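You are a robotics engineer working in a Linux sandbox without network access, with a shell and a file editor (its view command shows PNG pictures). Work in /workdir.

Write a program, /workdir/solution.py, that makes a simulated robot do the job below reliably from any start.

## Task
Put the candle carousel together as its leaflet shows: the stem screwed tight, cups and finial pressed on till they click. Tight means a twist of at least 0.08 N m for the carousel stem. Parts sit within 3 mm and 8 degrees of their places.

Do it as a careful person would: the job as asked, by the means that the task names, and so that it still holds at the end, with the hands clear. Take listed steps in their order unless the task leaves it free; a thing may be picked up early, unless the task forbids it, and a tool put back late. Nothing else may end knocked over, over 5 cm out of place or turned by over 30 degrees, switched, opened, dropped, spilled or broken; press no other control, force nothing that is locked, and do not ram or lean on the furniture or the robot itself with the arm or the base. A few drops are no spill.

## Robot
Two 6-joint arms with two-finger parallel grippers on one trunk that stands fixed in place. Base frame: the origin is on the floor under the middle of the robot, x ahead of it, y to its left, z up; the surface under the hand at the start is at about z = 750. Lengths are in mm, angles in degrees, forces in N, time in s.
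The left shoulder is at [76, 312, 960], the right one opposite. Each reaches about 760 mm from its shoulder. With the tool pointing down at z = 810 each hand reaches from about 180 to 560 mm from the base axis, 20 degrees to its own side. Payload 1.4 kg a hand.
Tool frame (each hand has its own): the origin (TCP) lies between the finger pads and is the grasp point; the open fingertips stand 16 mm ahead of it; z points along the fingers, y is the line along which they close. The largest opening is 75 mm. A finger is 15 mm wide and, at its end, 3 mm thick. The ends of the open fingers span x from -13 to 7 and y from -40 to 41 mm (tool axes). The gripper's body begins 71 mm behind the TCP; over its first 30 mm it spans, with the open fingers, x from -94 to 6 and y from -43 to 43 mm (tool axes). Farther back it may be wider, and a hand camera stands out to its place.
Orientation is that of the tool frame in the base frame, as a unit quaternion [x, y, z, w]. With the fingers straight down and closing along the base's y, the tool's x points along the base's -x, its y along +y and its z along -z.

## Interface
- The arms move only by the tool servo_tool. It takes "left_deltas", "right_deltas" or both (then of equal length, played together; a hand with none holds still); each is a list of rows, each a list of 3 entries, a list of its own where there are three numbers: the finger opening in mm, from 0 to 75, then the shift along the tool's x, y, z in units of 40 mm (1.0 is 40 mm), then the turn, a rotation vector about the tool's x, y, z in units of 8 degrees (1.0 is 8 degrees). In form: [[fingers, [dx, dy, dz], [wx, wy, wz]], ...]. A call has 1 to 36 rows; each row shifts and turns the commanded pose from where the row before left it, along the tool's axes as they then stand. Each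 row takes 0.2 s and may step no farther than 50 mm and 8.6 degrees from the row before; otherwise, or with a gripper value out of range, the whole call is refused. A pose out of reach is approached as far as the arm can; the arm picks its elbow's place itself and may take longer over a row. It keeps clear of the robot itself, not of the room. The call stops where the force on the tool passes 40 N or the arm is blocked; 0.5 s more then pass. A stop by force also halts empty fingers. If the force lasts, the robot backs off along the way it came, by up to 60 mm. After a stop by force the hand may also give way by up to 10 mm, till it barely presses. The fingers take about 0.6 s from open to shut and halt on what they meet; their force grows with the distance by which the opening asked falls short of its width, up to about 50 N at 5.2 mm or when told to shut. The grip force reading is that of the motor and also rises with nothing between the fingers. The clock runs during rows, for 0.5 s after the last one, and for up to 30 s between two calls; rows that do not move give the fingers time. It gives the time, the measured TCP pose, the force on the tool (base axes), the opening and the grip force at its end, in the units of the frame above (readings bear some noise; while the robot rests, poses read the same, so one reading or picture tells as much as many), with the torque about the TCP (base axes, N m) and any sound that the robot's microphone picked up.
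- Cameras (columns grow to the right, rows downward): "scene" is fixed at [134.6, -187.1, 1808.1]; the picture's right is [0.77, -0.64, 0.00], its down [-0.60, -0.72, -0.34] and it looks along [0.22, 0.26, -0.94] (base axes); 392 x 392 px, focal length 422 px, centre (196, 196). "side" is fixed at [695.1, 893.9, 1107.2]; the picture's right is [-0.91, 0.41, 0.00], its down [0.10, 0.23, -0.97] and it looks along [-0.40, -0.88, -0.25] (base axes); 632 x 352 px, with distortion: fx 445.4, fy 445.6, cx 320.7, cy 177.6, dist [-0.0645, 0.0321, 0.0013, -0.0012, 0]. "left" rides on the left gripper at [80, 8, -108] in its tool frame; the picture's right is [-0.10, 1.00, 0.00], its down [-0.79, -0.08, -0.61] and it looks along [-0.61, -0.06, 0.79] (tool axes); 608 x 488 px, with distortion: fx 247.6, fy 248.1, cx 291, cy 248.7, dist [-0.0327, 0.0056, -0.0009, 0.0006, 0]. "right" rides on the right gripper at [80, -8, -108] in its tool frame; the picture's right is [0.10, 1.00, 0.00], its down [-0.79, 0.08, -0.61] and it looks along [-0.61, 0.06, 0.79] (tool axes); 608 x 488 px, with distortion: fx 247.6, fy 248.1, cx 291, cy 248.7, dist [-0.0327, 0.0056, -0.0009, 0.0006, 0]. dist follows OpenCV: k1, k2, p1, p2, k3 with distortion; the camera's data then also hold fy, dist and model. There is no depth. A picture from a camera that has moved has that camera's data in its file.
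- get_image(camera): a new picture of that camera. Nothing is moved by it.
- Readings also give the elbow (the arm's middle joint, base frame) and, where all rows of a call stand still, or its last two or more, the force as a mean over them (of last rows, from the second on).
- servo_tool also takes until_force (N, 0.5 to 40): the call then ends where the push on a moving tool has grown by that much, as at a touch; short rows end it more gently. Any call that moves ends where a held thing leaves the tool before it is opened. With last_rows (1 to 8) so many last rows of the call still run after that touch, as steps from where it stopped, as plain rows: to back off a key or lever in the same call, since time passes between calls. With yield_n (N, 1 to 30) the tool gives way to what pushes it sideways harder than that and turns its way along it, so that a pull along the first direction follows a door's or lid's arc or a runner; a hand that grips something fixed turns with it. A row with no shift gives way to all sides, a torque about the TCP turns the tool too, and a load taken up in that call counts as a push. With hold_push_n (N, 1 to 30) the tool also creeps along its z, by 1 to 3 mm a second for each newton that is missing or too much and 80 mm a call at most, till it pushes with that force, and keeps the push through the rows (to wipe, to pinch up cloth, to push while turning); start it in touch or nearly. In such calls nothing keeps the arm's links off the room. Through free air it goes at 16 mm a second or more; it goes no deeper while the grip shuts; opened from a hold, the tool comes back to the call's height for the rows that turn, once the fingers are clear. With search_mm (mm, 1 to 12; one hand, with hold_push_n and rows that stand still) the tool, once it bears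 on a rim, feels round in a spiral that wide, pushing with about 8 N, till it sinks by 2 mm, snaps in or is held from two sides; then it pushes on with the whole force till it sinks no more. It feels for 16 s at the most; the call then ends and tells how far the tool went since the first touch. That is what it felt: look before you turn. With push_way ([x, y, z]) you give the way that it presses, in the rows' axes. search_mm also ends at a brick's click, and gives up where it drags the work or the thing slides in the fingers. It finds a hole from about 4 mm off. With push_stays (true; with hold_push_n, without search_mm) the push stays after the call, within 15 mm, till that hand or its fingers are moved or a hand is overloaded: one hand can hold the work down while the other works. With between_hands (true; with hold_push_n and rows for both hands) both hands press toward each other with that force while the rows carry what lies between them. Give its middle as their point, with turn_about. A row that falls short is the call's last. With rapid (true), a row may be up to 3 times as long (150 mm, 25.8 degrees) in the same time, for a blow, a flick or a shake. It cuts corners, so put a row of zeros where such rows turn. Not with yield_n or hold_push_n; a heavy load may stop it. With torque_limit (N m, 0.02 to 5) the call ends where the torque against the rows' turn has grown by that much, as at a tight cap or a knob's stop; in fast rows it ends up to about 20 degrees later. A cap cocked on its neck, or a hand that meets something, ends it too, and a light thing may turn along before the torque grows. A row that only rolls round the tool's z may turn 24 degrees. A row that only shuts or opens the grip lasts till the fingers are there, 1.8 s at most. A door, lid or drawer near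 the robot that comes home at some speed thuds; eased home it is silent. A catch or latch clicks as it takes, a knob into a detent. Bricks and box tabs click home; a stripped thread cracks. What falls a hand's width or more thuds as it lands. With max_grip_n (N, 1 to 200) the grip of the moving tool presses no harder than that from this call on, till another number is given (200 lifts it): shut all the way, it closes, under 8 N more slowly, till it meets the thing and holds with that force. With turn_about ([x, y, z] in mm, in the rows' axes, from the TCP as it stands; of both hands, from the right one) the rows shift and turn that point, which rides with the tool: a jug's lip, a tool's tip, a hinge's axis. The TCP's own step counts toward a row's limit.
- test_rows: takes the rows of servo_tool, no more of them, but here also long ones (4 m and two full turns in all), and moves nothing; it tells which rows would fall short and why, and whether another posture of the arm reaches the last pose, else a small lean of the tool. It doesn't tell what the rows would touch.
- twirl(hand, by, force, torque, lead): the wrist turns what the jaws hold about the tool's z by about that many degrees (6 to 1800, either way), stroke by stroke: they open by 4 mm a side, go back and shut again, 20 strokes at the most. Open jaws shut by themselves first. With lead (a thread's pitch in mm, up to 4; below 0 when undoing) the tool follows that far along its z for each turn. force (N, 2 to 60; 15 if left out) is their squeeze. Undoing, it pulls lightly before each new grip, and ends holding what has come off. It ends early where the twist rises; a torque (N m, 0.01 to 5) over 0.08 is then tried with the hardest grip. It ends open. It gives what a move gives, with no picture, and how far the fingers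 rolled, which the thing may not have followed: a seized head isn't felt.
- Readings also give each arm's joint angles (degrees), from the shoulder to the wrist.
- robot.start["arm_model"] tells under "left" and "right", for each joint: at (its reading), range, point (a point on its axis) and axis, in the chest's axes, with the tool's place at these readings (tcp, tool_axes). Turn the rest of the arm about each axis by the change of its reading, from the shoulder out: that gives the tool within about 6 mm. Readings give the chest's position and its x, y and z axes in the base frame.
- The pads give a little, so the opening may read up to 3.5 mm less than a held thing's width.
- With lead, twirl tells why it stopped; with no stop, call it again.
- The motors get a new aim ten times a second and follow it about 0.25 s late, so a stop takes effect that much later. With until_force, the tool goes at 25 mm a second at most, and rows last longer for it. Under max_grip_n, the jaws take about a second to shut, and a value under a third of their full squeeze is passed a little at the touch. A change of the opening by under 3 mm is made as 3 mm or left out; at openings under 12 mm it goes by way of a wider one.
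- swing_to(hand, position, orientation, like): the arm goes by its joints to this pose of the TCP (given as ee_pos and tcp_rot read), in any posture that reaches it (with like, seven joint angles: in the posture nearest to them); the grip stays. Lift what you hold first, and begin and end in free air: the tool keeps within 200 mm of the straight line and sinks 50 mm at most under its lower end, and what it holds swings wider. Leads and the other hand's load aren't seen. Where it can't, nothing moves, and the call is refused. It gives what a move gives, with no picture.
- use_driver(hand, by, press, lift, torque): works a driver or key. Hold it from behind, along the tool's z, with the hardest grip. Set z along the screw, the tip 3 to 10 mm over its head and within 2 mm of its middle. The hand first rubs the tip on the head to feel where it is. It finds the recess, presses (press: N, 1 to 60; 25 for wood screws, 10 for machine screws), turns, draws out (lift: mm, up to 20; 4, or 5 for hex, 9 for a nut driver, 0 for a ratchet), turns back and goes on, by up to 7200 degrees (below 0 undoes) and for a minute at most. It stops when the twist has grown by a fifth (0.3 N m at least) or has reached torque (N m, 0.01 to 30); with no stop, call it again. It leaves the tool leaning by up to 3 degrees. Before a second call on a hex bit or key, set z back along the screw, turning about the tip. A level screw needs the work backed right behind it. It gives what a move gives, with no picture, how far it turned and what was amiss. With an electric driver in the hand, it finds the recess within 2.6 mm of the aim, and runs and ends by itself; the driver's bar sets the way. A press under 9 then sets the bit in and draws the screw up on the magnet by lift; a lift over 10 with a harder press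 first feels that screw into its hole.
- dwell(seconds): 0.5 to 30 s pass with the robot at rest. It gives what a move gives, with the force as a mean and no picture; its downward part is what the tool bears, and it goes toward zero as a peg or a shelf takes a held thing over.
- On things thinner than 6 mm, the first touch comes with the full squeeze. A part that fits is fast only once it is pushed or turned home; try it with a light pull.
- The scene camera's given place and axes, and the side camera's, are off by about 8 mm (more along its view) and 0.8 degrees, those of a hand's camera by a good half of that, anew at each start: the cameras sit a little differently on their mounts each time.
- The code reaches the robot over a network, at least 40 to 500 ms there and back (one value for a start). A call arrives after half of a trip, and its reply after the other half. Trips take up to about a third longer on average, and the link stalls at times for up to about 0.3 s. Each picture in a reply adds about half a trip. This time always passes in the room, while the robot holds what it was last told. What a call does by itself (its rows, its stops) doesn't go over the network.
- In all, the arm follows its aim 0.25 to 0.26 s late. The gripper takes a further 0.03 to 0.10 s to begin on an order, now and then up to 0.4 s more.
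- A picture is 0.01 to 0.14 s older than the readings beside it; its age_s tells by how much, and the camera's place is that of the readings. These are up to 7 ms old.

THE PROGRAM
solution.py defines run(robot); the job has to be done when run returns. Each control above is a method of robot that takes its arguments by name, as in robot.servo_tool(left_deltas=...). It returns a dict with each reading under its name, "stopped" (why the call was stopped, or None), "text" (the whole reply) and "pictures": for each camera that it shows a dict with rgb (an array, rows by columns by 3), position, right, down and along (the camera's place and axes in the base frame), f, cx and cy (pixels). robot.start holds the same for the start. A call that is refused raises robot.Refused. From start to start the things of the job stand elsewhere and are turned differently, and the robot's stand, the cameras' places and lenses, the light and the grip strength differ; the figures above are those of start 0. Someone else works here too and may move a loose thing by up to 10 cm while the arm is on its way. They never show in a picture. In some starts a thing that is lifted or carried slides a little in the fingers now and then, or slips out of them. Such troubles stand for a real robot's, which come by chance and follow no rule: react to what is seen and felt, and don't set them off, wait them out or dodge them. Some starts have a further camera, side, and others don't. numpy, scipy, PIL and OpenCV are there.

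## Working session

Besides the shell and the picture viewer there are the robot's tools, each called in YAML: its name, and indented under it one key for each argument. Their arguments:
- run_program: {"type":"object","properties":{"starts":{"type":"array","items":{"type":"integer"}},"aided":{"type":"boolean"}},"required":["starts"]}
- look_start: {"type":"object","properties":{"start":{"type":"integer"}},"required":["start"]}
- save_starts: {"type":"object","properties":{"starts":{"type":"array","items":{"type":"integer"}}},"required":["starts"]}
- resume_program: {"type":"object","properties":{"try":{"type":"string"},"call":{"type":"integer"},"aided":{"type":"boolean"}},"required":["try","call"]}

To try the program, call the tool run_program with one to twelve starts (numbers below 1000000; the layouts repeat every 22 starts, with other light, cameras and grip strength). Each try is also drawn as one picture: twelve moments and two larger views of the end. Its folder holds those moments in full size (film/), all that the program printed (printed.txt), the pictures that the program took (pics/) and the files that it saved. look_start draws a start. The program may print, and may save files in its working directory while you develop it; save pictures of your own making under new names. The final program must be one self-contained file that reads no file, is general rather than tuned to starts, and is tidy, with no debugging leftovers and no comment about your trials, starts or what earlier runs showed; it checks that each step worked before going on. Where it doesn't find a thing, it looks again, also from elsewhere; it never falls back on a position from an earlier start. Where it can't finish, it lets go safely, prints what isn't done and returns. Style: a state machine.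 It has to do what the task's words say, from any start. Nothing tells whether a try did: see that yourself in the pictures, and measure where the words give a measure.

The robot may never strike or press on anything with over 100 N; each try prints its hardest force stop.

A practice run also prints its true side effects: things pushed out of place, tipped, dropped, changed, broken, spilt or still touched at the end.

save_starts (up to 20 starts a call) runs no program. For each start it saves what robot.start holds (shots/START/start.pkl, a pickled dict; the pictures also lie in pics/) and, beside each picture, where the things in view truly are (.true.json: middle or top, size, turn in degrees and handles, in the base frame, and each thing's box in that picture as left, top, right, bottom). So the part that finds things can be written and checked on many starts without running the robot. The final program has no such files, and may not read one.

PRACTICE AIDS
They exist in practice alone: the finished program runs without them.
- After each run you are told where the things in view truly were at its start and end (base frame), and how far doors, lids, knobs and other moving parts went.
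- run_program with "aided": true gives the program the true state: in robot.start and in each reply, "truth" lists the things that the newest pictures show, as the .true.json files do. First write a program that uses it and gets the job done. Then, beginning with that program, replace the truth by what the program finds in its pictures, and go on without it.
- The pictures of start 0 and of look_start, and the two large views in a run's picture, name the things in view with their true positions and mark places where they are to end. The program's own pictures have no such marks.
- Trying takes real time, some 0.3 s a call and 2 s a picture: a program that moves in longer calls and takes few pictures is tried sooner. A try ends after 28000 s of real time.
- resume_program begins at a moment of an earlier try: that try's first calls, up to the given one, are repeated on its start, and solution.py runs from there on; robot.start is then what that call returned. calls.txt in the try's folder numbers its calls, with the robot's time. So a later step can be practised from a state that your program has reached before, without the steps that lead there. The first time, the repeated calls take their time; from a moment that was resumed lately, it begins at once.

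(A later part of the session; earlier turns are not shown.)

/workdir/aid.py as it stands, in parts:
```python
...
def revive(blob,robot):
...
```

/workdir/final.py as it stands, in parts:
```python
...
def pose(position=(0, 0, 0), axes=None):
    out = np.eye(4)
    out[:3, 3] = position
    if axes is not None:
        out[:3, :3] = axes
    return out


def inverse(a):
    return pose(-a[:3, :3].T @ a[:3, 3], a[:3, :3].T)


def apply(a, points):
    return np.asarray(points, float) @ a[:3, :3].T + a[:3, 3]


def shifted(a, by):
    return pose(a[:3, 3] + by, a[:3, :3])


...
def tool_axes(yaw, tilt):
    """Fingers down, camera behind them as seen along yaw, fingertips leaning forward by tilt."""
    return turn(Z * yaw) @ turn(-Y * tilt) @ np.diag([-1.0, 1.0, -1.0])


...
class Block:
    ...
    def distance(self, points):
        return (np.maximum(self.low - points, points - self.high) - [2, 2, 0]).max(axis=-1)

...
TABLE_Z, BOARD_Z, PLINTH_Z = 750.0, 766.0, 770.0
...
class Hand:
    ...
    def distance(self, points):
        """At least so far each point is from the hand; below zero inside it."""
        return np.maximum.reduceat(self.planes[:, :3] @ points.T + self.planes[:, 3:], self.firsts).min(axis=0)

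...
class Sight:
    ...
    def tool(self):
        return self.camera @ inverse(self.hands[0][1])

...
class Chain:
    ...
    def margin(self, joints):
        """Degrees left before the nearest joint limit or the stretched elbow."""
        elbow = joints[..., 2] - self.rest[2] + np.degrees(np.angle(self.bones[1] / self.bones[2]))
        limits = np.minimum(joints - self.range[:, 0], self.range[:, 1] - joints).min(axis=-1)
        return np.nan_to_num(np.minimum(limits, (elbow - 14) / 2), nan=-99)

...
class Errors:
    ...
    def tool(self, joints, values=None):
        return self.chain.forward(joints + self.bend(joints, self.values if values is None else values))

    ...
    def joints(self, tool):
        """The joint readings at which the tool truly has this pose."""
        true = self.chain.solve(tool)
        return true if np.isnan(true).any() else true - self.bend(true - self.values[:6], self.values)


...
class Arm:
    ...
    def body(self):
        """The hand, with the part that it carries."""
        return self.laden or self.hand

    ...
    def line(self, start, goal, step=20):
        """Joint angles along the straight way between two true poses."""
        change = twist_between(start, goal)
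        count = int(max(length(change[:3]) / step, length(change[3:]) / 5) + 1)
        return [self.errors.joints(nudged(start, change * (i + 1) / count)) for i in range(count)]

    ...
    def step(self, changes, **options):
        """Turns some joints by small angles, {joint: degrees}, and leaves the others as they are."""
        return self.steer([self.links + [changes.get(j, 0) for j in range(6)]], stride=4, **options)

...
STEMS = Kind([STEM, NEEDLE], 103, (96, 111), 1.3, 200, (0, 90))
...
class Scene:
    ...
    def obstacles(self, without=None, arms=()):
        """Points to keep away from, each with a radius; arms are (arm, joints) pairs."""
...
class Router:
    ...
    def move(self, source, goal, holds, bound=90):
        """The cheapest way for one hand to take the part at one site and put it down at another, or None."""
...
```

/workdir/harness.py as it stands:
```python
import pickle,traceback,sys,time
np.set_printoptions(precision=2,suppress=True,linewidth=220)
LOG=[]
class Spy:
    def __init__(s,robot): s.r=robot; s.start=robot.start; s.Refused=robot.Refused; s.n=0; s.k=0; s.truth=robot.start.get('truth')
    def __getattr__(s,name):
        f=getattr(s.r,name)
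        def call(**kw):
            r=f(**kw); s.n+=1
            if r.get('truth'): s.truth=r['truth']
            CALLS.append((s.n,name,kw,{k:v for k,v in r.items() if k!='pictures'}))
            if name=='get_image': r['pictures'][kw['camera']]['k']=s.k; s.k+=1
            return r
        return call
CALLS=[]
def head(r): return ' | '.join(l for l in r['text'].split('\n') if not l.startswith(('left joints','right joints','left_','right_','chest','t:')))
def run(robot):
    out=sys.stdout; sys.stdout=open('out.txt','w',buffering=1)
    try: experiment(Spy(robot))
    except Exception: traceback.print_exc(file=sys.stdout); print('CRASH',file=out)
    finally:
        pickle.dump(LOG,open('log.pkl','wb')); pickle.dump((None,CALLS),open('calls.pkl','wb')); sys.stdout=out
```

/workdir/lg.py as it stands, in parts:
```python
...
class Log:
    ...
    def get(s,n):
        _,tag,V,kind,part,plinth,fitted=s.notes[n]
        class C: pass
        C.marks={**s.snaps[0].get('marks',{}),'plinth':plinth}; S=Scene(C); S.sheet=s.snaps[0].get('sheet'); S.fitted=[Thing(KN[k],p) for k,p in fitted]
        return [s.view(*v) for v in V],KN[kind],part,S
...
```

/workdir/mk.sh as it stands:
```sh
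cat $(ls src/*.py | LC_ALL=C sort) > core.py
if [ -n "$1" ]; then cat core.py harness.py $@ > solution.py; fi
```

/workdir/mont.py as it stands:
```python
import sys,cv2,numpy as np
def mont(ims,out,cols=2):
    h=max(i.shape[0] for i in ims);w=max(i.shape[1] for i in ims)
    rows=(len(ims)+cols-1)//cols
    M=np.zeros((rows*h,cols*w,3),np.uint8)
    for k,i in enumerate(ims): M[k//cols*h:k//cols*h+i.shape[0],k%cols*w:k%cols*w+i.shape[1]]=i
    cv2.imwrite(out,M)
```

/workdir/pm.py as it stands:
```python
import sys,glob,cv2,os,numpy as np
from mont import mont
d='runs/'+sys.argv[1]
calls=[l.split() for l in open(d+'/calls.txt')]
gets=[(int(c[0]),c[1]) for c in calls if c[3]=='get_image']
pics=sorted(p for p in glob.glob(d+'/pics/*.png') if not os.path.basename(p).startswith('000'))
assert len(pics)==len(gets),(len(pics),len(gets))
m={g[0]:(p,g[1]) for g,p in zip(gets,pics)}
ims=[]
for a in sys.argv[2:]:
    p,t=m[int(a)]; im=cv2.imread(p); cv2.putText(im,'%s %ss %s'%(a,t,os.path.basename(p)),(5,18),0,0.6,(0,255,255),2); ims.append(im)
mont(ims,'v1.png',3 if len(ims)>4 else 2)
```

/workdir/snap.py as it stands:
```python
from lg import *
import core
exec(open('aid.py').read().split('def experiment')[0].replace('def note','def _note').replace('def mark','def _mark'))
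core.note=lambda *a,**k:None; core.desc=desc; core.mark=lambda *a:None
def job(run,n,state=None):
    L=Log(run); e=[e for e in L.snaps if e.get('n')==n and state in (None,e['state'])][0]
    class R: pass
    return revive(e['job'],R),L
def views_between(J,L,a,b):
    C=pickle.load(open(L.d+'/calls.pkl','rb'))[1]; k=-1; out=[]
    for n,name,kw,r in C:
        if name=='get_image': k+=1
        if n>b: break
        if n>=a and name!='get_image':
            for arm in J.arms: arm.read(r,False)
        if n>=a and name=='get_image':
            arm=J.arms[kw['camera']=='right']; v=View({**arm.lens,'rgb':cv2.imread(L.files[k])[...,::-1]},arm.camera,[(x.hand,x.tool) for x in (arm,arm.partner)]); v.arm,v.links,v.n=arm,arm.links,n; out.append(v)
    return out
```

View /workdir/v2.png

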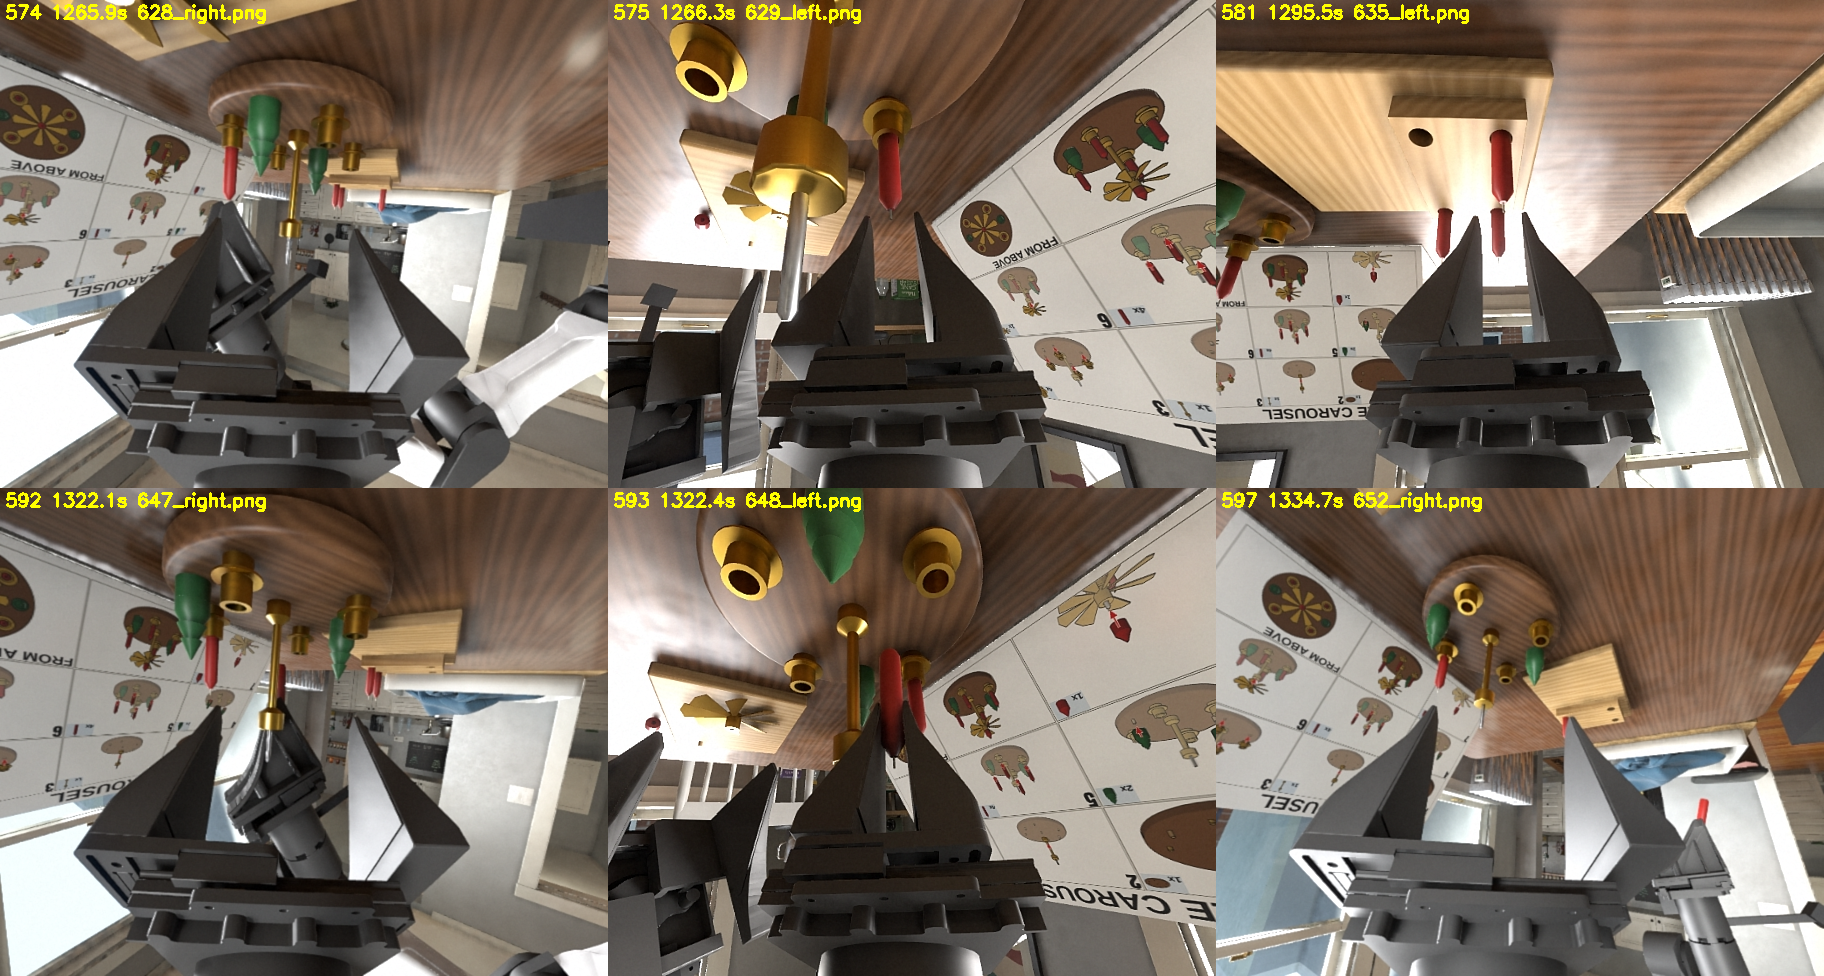

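View /workdir/v1.png

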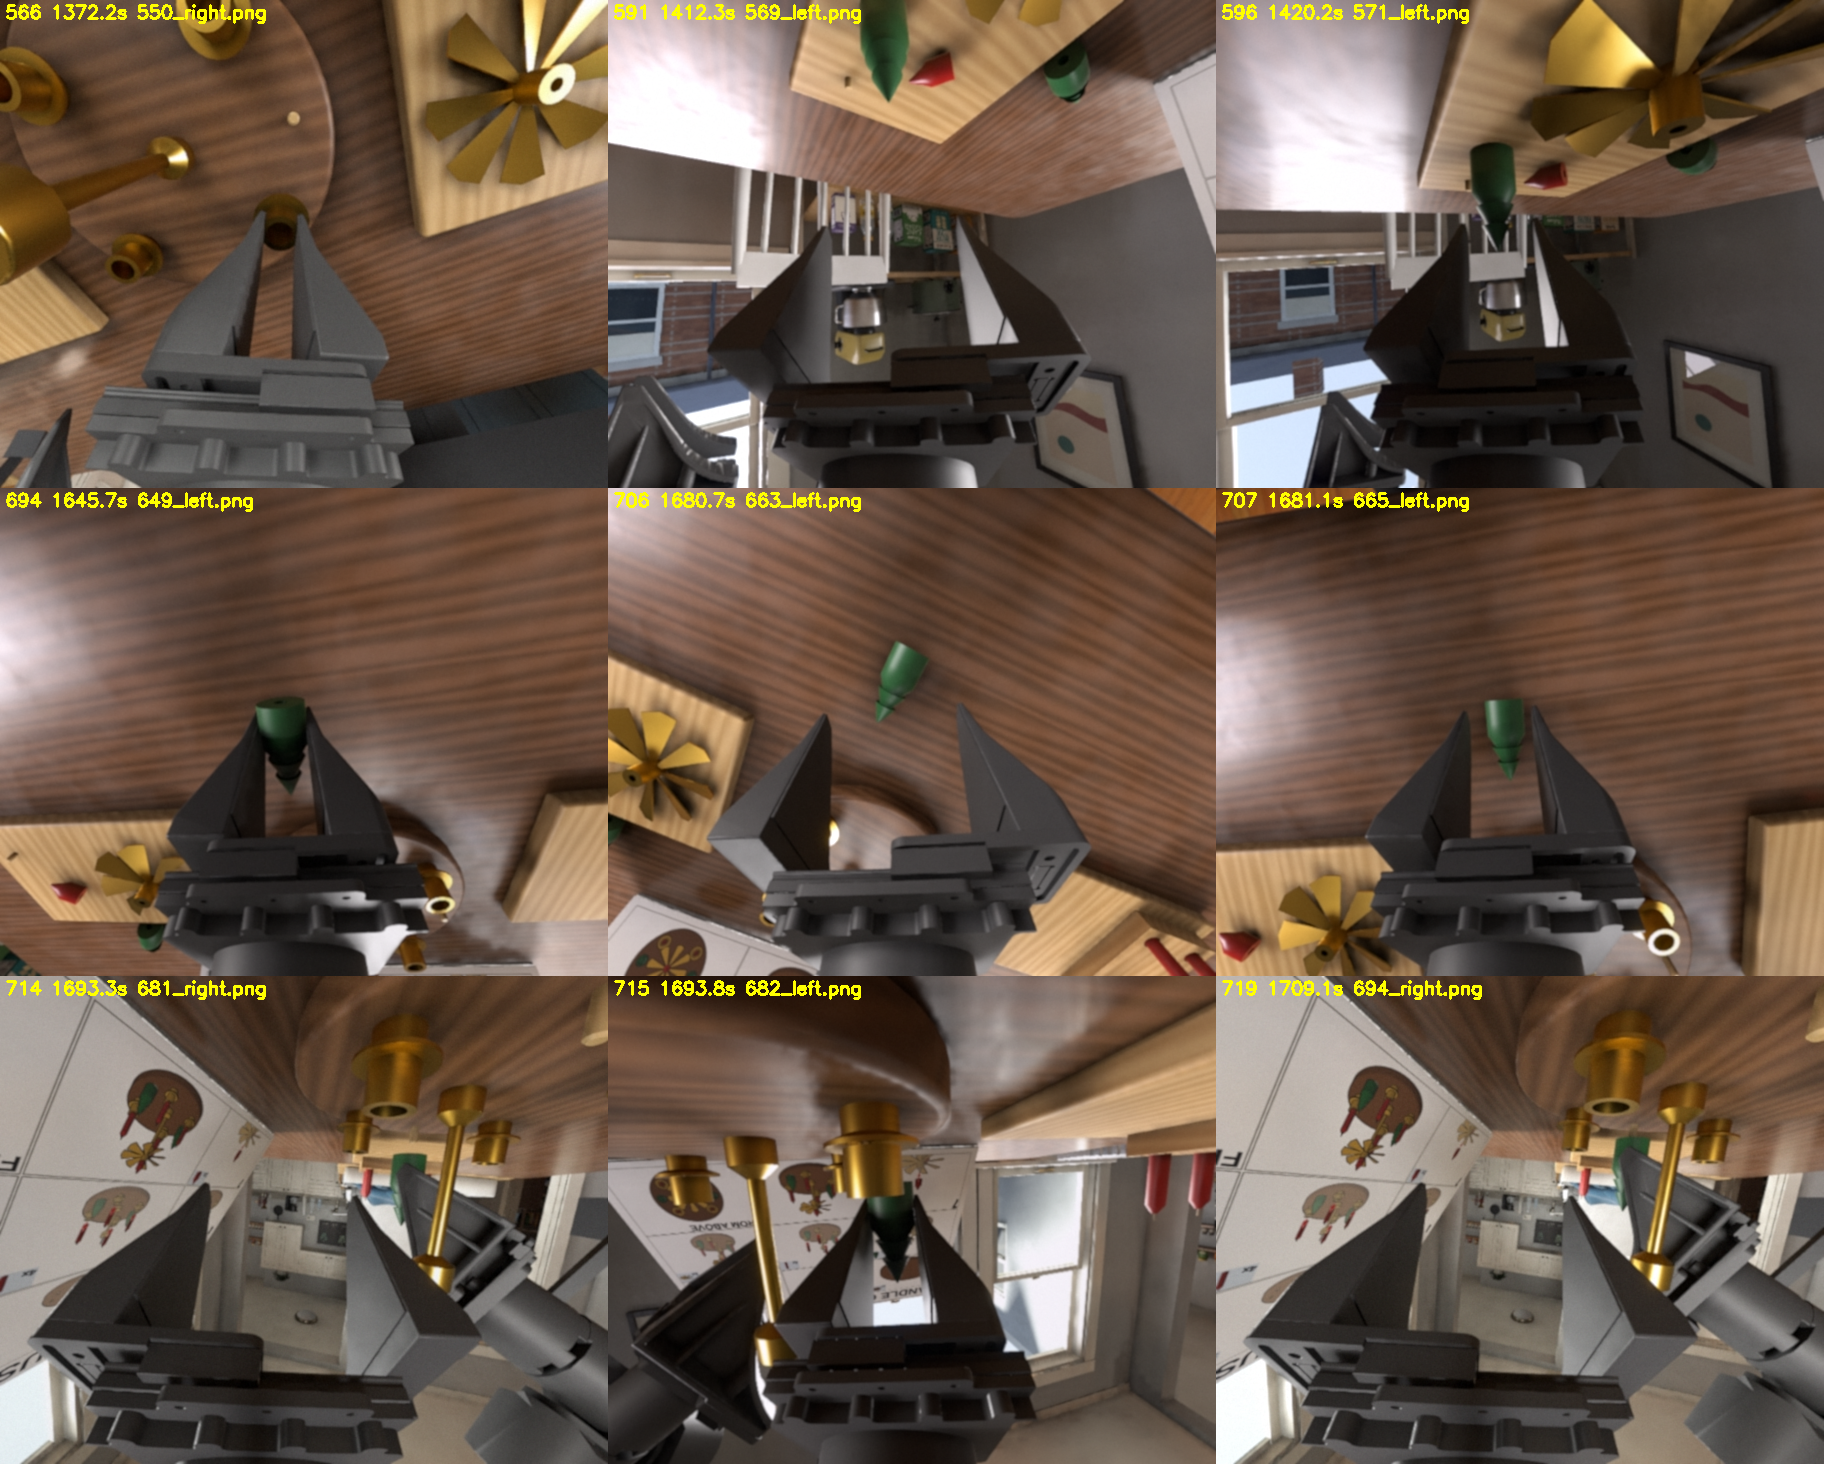

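```bash
cd /workdir; sed -i "s/^pics=sorted(p for p in glob.glob(d+'\/pics\/\*.png') if not os.path.basename(p).startswith('000'))/pics=sorted((p for p in glob.glob(d+'\/pics\/*.png') if not os.path.basename(p).startswith('000_')),key=lambda p:int(os.path.basename(p).split('_')[0]))/" pm.py; grep -n "^pics" pm.py; python pm.py 050_start139 566 591 596 694 706 707 714 715 719
```

```text
6:pics=sorted((p for p in glob.glob(d+'/pics/*.png') if not os.path.basename(p).startswith('000_')),key=lambda p:int(os.path.basename(p).split('_')[0]))
```

View /workdir/v1.png

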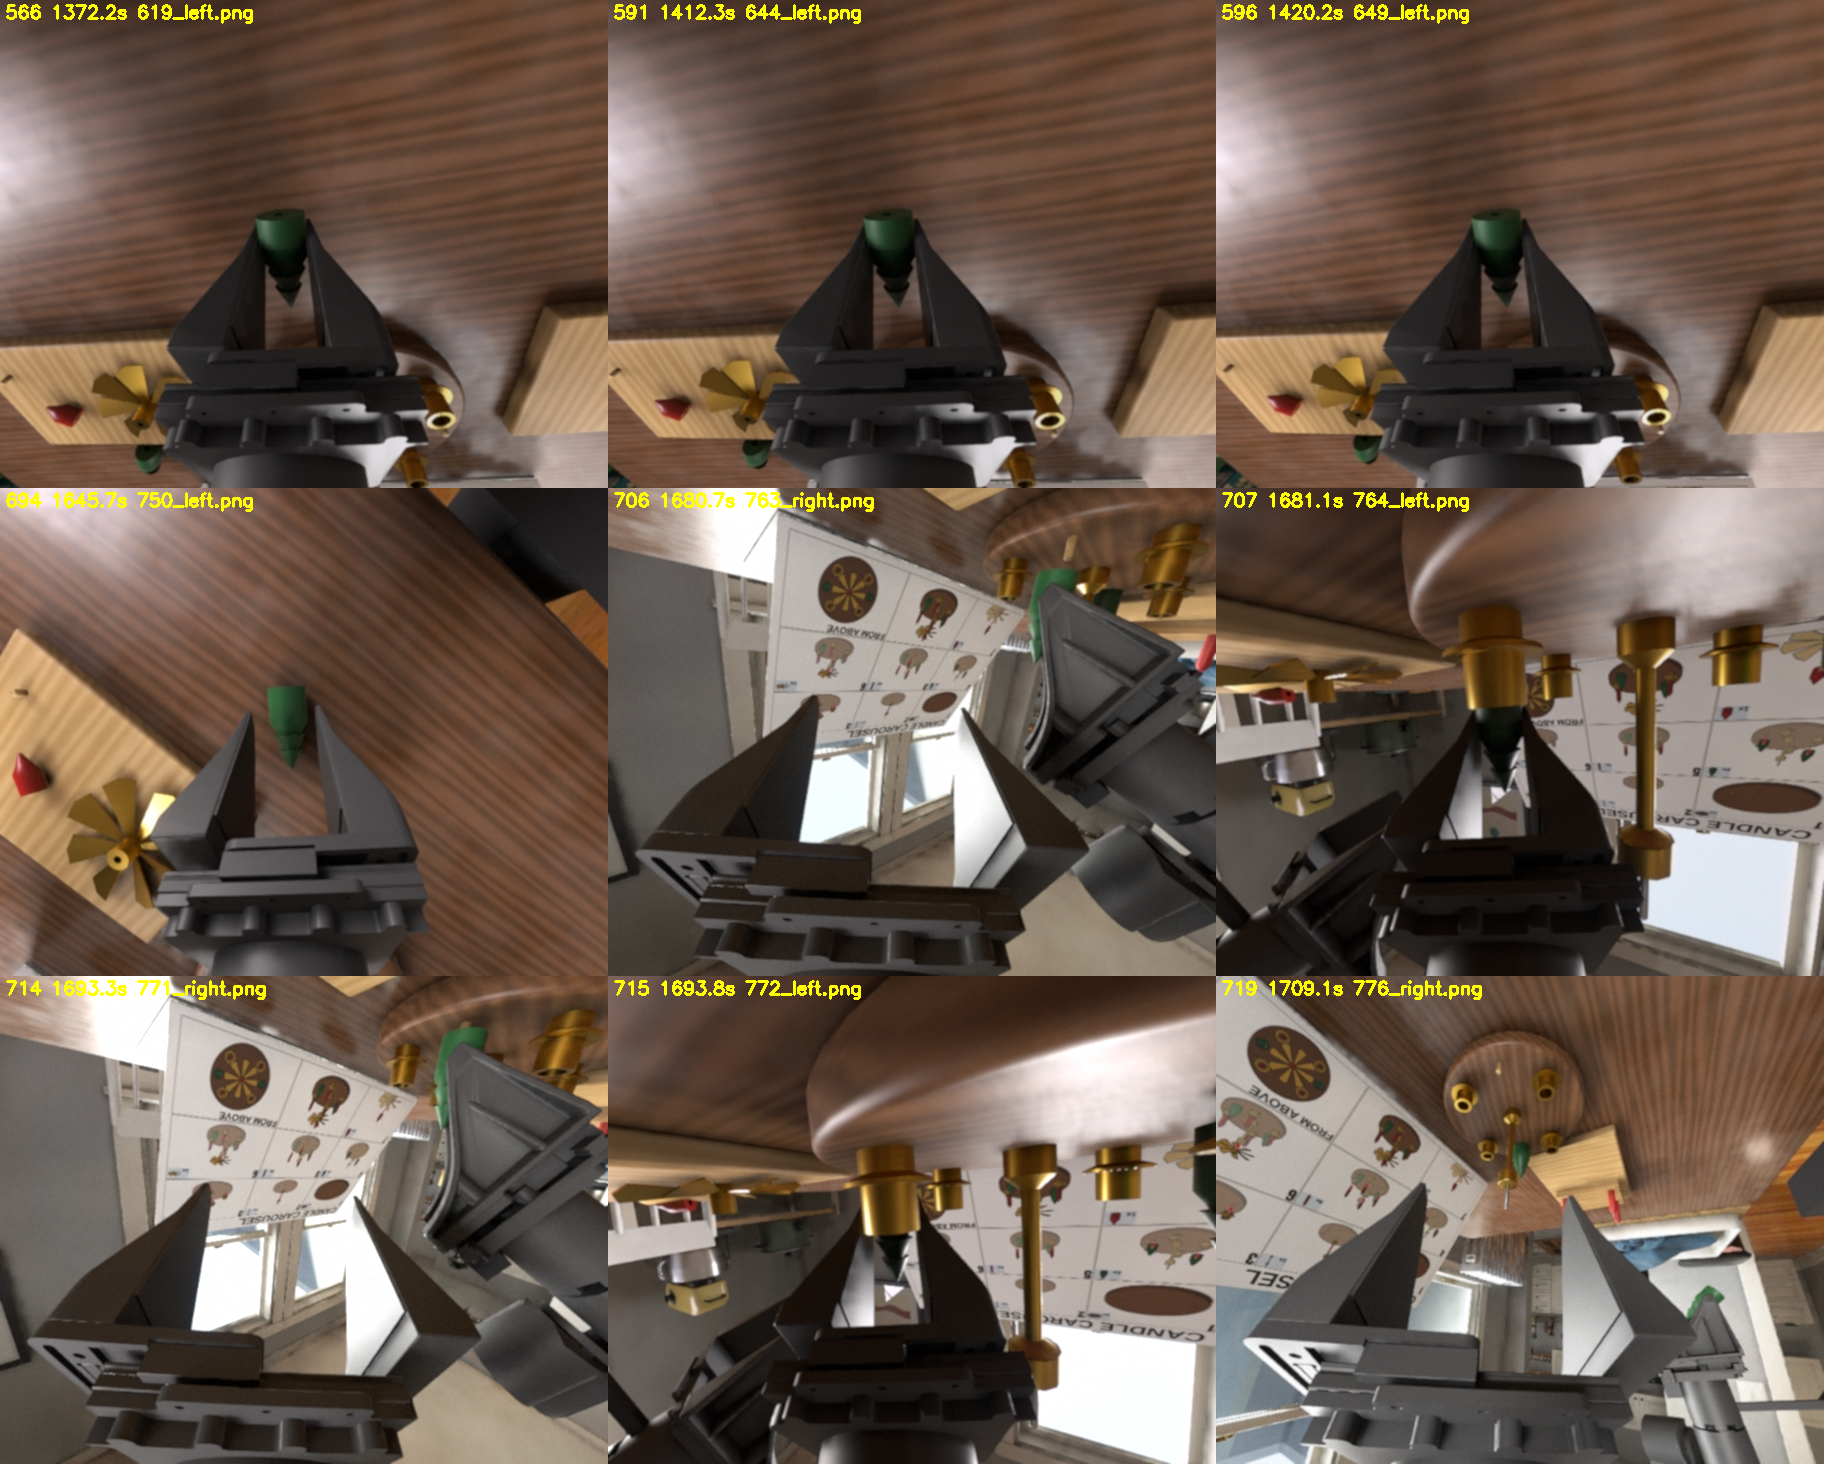

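```bash
cd /workdir; export OMP_NUM_THREADS=1; sh mk.sh; cat > t85.py <<'E'
from snap import *
import sys
# what the way of 'relocate' keeps from the modelled carousel, from the seats of logged tries
rows=[]
for run in sorted(glob.glob('runs/040_*'))[:7]:
    L=Log(run[5:])
    for e in L.snaps:
        if e.get('state')!='watch': continue
        class R: pass
        J=revive(e['job'],R); arm=J.arm; S=J.scene
        if J.step.kind is STEMS: continue
        obst=S.obstacles()
        def things(j):
            return (arm.body.distance(apply(inverse(arm.errors.tool(j)),obst[:-1,:3]))-0.5).min()
        start=shifted(J.move.place,(J.step.entry+5)*Z)
        up=np.array(arm.line(shifted(start,12*Z),shifted(start,150*Z),8)); ok=arm.chain.margin(up).min()>-2
        straight=min(things(j) for j in up) if ok else np.nan
        arm.links=arm.errors.joints(shifted(start,40*Z))
        if np.isnan(arm.links).any(): continue
        S.floor=PLINTH_Z+150
        way=J.planner.way(arm,pose([300,arm.sign*400,990],tool_axes(0,10)))
        if way is None: g=np.nan
        else:
            w=[arm.links]+list(way); g=min(things(j) for p,q in zip(w[:-1],w[1:]) for j in np.linspace(p,q,30))
        rows.append((straight,g)); print(run[9:],J.step.kind.name,arm.side,'at seat %.1f straight up %.1f way %.1f'%(things(arm.errors.joints(shifted(start,12*Z))),straight,g),way and len(way)) if not(straight>2 and g>2) else 0
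r=np.array(rows); print(len(r),'straight<0:',(r[:,0]<0).sum(),'nan',np.isnan(r[:,0]).sum(),'way<0:',(r[:,1]<0).sum())
E
python t85.py
```

```text
start110 cup left at seat 13.3 straight up nan way 32.7 1
start110 cup left at seat 4.6 straight up nan way -2.9 1
start110 cup left at seat 13.2 straight up nan way 6.3 1
start110 candle left at seat 12.5 straight up nan way 19.2 1
start110 candle left at seat 12.2 straight up nan way 19.0 1
start111 cup left at seat 13.2 straight up nan way 32.0 1
start111 cup left at seat 13.2 straight up nan way 3.3 1
start111 candle left at seat 12.5 straight up nan way 19.3 1
start112 cup left at seat 15.5 straight up nan way 34.3 1
start112 cup left at seat 10.9 straight up nan way 20.0 1
start112 cup right at seat 11.3 straight up nan way 18.4 1
start112 candle left at seat 12.3 straight up nan way 17.7 1
start112 candle left at seat 13.3 straight up nan way 14.8 1
start113 cup left at seat 10.7 straight up nan way 20.3 1
start113 cup left at seat 10.9 straight up nan way 7.5 1
start113 cup left at seat 13.2 straight up nan way 14.2 1
start113 candle left at seat 12.4 straight up nan way 35.8 1
start113 candle left at seat 12.3 straight up nan way 13.4 1
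start113 candle left at seat 13.2 straight up nan way 32.3 1
start113 vane wheel right at seat 12.6 straight up nan way 38.9 5
start113 finial right at seat 13.0 straight up nan way 33.0 1
start114 cup left at seat 15.5 straight up nan way 26.6 1
start114 cup left at seat 10.7 straight up nan way -2.4 1
start114 cup right at seat 10.9 straight up nan way 30.9 1
start114 candle left at seat 12.0 straight up nan way 19.3 1
start114 candle left at seat 13.3 straight up nan way 23.1 1
start114 vane wheel right at seat 12.5 straight up nan way 39.1 5
start115 cup left at seat 15.5 straight up nan way 27.1 1
start115 cup left at seat 10.9 straight up nan way -3.3 1
start115 cup left at seat 13.2 straight up nan way 10.2 1
start115 candle left at seat 12.2 straight up nan way 19.2 1
start115 candle left at seat 13.2 straight up nan way 21.2 1
start115 finial right at seat 14.2 straight up nan way 42.1 1
start116 cup left at seat 15.4 straight up nan way 27.0 1
start116 cup left at seat 10.7 straight up nan way 21.0 1
start116 cup left at seat 15.4 straight up nan way 3.4 1
start116 candle left at seat 12.4 straight up nan way 18.2 1
92 straight<0: 0 nan 37 way<0: 3
```

```bash
cd /workdir; sed -n 1,246p src/c_vision.py; cat runs/050_start139/pics/619_left.json | head -50 | tr -d '\n ' | cut -c1-900
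```

```text
# ---------------------------------------------------------------- seeing

def ramp(value, low, high):
    """0 at low, 1 at high, and linear between."""
    return np.clip((value - low) / (high - low), 0, 1)


def sample(image, uv):
    uv = uv.astype(np.float32).reshape(len(uv), -1, 2)
    return cv2.remap(image, uv, None, cv2.INTER_LINEAR, borderMode=cv2.BORDER_REPLICATE)


class Sight:
    """What a camera at some pose has in its picture; hands are (Hand, tool pose) pairs, its own first."""

    def __init__(self, picture, camera, hands=()):
        self.picture, self.camera = picture, camera
        self.hands = [(hand, inverse(tool) @ camera) for hand, tool in hands]
        self.focal = np.array([picture['f'], picture.get('fy', picture['f'])])
        self.centre = np.array([picture['cx'], picture['cy']])
        self.lens = np.array(picture.get('dist', np.zeros(5)), float)
        self.size = np.array(picture['rgb'].shape[1::-1])

    @property
    def tool(self):
        return self.camera @ inverse(self.hands[0][1])

    def project(self, points):
        local = apply(inverse(self.camera), np.atleast_2d(points))
        x, y = np.clip(local[:, :2] / np.maximum(local[:, 2:], 1.0), -2.5, 2.5).T
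        k1, k2, p1, p2, k3 = self.lens
        r2 = x * x + y * y
        scale = 1 + r2 * (k1 + r2 * (k2 + r2 * k3))
        bent = np.c_[x * scale + 2 * p1 * x * y + p2 * (r2 + 2 * x * x),
                     y * scale + p1 * (r2 + 2 * y * y) + 2 * p2 * x * y]
        return bent * self.focal + self.centre

    def rays(self, uv):
        bent = (np.atleast_2d(uv) - self.centre) / self.focal
        flat = cv2.undistortPoints(bent.reshape(-1, 1, 2), np.eye(3), self.lens).reshape(-1, 2)
        return unit(np.c_[flat, np.ones(len(flat))]) @ self.camera[:3, :3].T

    def on_level(self, uv, z):
        """Where the rays through some pixels meet a height."""
        rays, eye = self.rays(uv), self.camera[:3, 3]
        return eye + rays * ((z - eye[2]) / np.minimum(rays[:, 2:], -1e-3))

    def shows(self, points, margin=1.0):
        """Which points are in the picture and not behind a hand."""
        uv = self.project(points)
        shown = ((uv > 4) & (uv < self.size - 5)).all(axis=1)
        for hand, mount in self.hands:
            shown &= ~hand.hides(mount[:3, 3], apply(mount @ inverse(self.camera), points), margin)
        return shown

    def reaches(self, points, shapes):
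        """Which points none of the shapes hides."""
        eye, free = self.camera[:3, 3], np.ones(len(points), bool)
        rays, ranges = unit(points - eye), np.linalg.norm(points - eye, axis=1)
        for shape, at in shapes:
            near = (rays @ (at[:3, 3] - eye)) ** 2 > length(at[:3, 3] - eye) ** 2 - shape.size ** 2
            if near.any():
                free[near] &= shape.depth(apply(inverse(at), eye), rays[near] @ at[:3, :3]) > ranges[near] - 3
        return free


class View(Sight):
    """One picture, and how much each of its pixels looks like each material."""

    def __init__(self, picture, camera, hands=()):
        super().__init__(picture, camera, hands)
        self.rgb = cv2.GaussianBlur(picture['rgb'].astype(np.float32), (0, 0), 0.6)
        log = np.log(self.rgb + 10)
        self.redness = log[..., 0] - log[..., 1]
        self.yellowness = log[..., 1] - log[..., 2] - 0.85 * self.redness
        self.maps = {}

    def material(self, colour):
        if colour not in self.maps:
            self.maps[colour] = self.classify(colour).astype(np.float32)
        return self.maps[colour]

    def classify(self, colour):
        """A map that is high where the picture has this material."""
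        if colour == 'red':
            return ramp(-self.yellowness, 0.05, 0.45)
        if colour == 'green':
            return ramp(-self.redness, -0.1, 0.2)
        if colour == 'dark':
            return -np.log(self.rgb[..., 0] + 10) - self.redness
        if colour == 'bore':
            return -0.7 * np.log(self.rgb[..., 1] + 10)
        if colour == 'shine':
            return ramp(self.rgb[..., 1], 170, 235)
        if colour == 'wood':
            return ramp(self.yellowness, 0.05, 0.16)
        if colour == 'paper':
            return ramp(-self.redness, -0.22, -0.08) * ramp(self.rgb[..., 1], 50, 90)
        warm = ramp(self.redness, -0.1, 0.02)
        if colour == 'brass':
            return ramp(self.yellowness, 0.2, 0.6) * warm
        levels = np.clip(self.yellowness * 200 + 100, 0, 255).astype(np.uint8)
        around = (cv2.medianBlur(levels, 41) - 100.0) / 200
        return ramp(self.yellowness - around, 0.0, 0.22) * warm

    def edges(self, uv, across, colour, reach):
        """For each outline point, how far outward the part's edge lies and how clear it is."""
        steps = np.arange(-reach - 2.5, reach + 2.6, 0.5)
        line = uv[:, None] + steps[None, :, None] * across[:, None]
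        rgb = sample(self.rgb, line)
        own = sample(self.material(colour), line)
        window = lambda v, k: v[:, 5 + k:len(steps) - 5 + k]
        inner = lambda v: (window(v, -2) + window(v, -3) + window(v, -4)) / 3
        outer = lambda v: (window(v, 2) + window(v, 3) + window(v, 4)) / 3
        slopes = [np.linalg.norm(window(rgb, k + 1) - window(rgb, k - 1), axis=2) for k in (-1, 0, 1)]
        fall = np.full_like(slopes[1], 0.25) if colour == 'steel' else inner(own) - outer(own)
        if colour in ('brass', 'pin'):
            shine = sample(self.material('shine'), line)
            fall += 0.6 * np.maximum(inner(shine) - outer(shine), 0) * (1 - outer(own))
        if colour in ('red', 'green', 'brass'):
            fall += 0.4 * ramp(outer(rgb[..., 1]) - inner(rgb[..., 1]), 60, 140) * ramp(inner(rgb[..., 1]), 90, 50)
        clear = np.clip(fall, 0, 0.6) / 0.6 * ramp(slopes[1], 3, 20)
        clear *= (slopes[1] >= slopes[0]) & (slopes[1] > slopes[2])
        offsets = steps[5:-5]
        best = np.arange(len(uv)), np.argmax(clear * np.exp(-(offsets / reach) ** 2), axis=1)
        before, peak, after = (s[best] for s in slopes)
        fine = 0.25 * (after - before) / np.maximum(2 * peak - before - after, 1e-6)
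        return offsets[best[1]] + np.clip(fine, -0.25, 0.25), clear[best]

    def outline(self, shape, at, others=()):
        """The shape's outline points that nothing hides: place, normal, pixel, pixel normal, scale."""
        eye = self.camera[:3, 3]
        own_eye = apply(inverse(at), eye)
        spacing = length(own_eye) / self.focal[0] * np.clip(shape.radius / 4, 1.2, 2.5)
        points, normals = shape.outline(own_eye, spacing)
        if not len(points):
            return None
        points, normals = apply(at, points), normals @ at[:3, :3].T
        uv = self.project(points)
        keep = self.shows(points)
        for other, other_at in others:
            if keep.any() and other_at is not at:
                back = inverse(other_at)
                rays = unit(points + 0.7 * normals - eye) @ back[:3, :3].T
                ahead = np.inf if other.colour == shape.colour else np.linalg.norm(points - eye, axis=1) - 1.5
                keep &= other.depth(apply(back, eye), rays) >= ahead
        points, normals, uv = points[keep], normals[keep], uv[keep]
        if not len(uv):
            return None
        tangent = unit(self.project(points + 0.1 * unit(np.cross(normals, points - eye))) - uv)
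        across = np.c_[tangent[:, 1], -tangent[:, 0]]
        scale = ((self.project(points + 0.1 * normals) - uv) * across).sum(axis=1) / 0.1
        return points, normals, uv, across * np.sign(scale)[:, None], np.abs(scale)


def outlines(views, members, at, others):
    """What each view shows of the outline of each member of a group of shapes at some pose."""
    placed = [(shape, at @ local) for shape, local in members]
    for view, (index, (shape, shape_at)) in itertools.product(views, enumerate(placed)):
        found = view.outline(shape, shape_at, placed + list(others))
        if found is not None:
            yield view, index, shape.colour, found


def match_colour(views, members, at, others, spreads):
    """The score and the shift, within three spreads, that has most of each material just inside its outline."""
    counts = np.clip(np.linalg.norm(spreads, axis=0) * 1.5, 0, 14).astype(int)
    steps = box(*(np.arange(-n, n + 1) * 3 / max(n, 1) for n in counts))
    steps = steps[np.linalg.norm(steps, axis=1) < 3.1]
    shifts, scores, total = steps @ spreads.T, np.zeros(len(steps)), 20
    for view, _, colour, (points, _, uv, across, _) in outlines(views, members, at, others):
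        if colour != 'steel':
            moved = uv + np.tensordot(shifts, np.stack([view.project(points + axis) - uv for axis in (X, Y, Z)]), 1)
            scores += (sample(view.material(colour), moved - 1.7 * across)
                       - sample(view.material(colour), moved + 1.7 * across)).sum(axis=1)
            total += len(uv)
    best = np.argmax(scores / total - 0.008 * (steps ** 2).sum(axis=1))
    return scores[best] / total, shifts[best]


class Fit:
    """The pose of a rigid group of shapes that best matches their outlines in some views.

    spread is how far the start pose may be off: three shifts and three turns along `axes`.
    """

    def __init__(self, views, members, start, spread, axes=None, others=(), reaches=(6, 4, 3, 2, 1.5), search=True):
        axes, spread = np.eye(3) if axes is None else axes, np.asarray(spread, float)
        frame = np.kron(np.eye(2), axes)
        prior = frame @ np.diag(spread ** -2) @ frame.T
        shift = match_colour(views, members, start, others, axes * spread[:3])[1] if search else ORIGIN
        self.pose = shifted(start, shift)
        for reach in reaches:
            rows, offsets, clear = self.measure(views, members, others, reach)
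            drift, step = twist_between(start, self.pose), np.zeros(6)
            for _ in range(4):
                weights = clear / (1 + ((offsets - rows @ step) / (0.3 * reach)) ** 2) / (0.5 * reach) ** 2
                self.seen = rows.T @ (rows * weights[:, None])
                step = np.linalg.solve(self.seen + prior, rows.T @ (weights * offsets) - prior @ drift)
            self.pose = nudged(self.pose, step)
        self.hits = (clear > 0.25) & (np.abs(offsets - rows @ step) < 1.0)
        self.match = float(self.hits.mean()) if len(clear) else 0.0
        self.colour = match_colour(views, members, self.pose, others, np.zeros((3, 3)))[0]
        self.merit = (self.match + self.colour) / 2

    def measure(self, views, members, others, reach):
        """For each outline point: its pixels' motion per twist of the pose, and its edge's offset and clearness."""
        rows, offsets, clear, owners = [np.zeros((0, 6))], [[]], [[]], []
        for view, index, colour, (points, normals, uv, across, scale) in outlines(views, members, self.pose, others):
            arm = np.radians(np.cross(points - self.pose[:3, 3], normals))
            rows.append(np.c_[normals, arm] * scale[:, None])
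            offset, clearness = view.edges(uv, across, colour, reach)
            offsets.append(offset)
            clear.append(clearness)
            owners += [index] * len(uv)
        self.owner = np.array(owners, int)
        return np.vstack(rows), np.concatenate(offsets), np.concatenate(clear)


BARE_PLINTH = ([(SCREW, pose())] + [(STUD, pose(p)) for p in STUD_PLACES]
               + [(DOWEL, pose(p)) for p in DOWEL_PLACES])


def find_plinth(view):
    """The bare plinth, known by the pattern of its seven pins, or None."""
    blobs = cv2.GaussianBlur(view.material('pin'), (0, 0), 1.5) - cv2.GaussianBlur(view.material('pin'), (0, 0), 5)
    v, u = np.nonzero((blobs >= cv2.dilate(blobs, np.ones((9, 9)))) & (blobs > 0.1))
    if len(u) < 6:
        return None
    spots, eye = view.on_level(np.c_[u, v].astype(float), PLINTH_Z + 4), view.camera[:3, 3]
    spots = spots[view.shows(spots) & (np.linalg.norm(spots, axis=1) < 1150)]
    pins, guesses = np.array([local[:2, 3] for _, local in BARE_PLINTH]), []
    for middle in spots:
        around = (spots - middle)[:, :2]
        ranges = np.linalg.norm(around, axis=1)
        for pair in itertools.permutations(around[(ranges > 48) & (ranges < 92)], 2):
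            warp = np.transpose(pair) @ np.linalg.inv(pins[1:3].T)
            likeness = warp[:, 0] + [warp[1, 1], -warp[0, 1]]
            if length(warp[:, 0] - likeness / 2) < 0.15:
                score = np.exp(-(cdist(pins @ warp.T, around).min(axis=1) / 7) ** 2).sum()
                at = pose(eye + (middle - eye) * 2 / length(likeness) - 4 * Z, turn(Z * bearing(likeness)))
                guesses += [(score - 0.2 * max((ranges < 75).sum() - 7, 0), at)] * int(score > 4.3)
    fits = [Fit([view], BARE_PLINTH, at, [15, 15, 15, 4, 4, 4], reaches=(6, 4, 3, 2, 2), search=False)
            for _, at in sorted(guesses, key=lambda guess: -guess[0])[:3]]
    best = max(fits, key=lambda fit: fit.hits.sum(), default=None)
    return best if best and best.match > 0.45 and len(set(best.owner[best.hits])) >= 6 else None
{"position":[254.2,60.6,908.8],"right":[0.142,0.9894,-0.0279],"down":[0.8912,-0.1156,0.4387],"along":[0.4307,-0.0873,-0.8982],"f":247.6,"cx":291.0,"cy":248.7,"fy":248.1,"dist":[-0.0327,0.0056,-0.0009,0.0006,0],"model":"radial","age_s":0.088}
```

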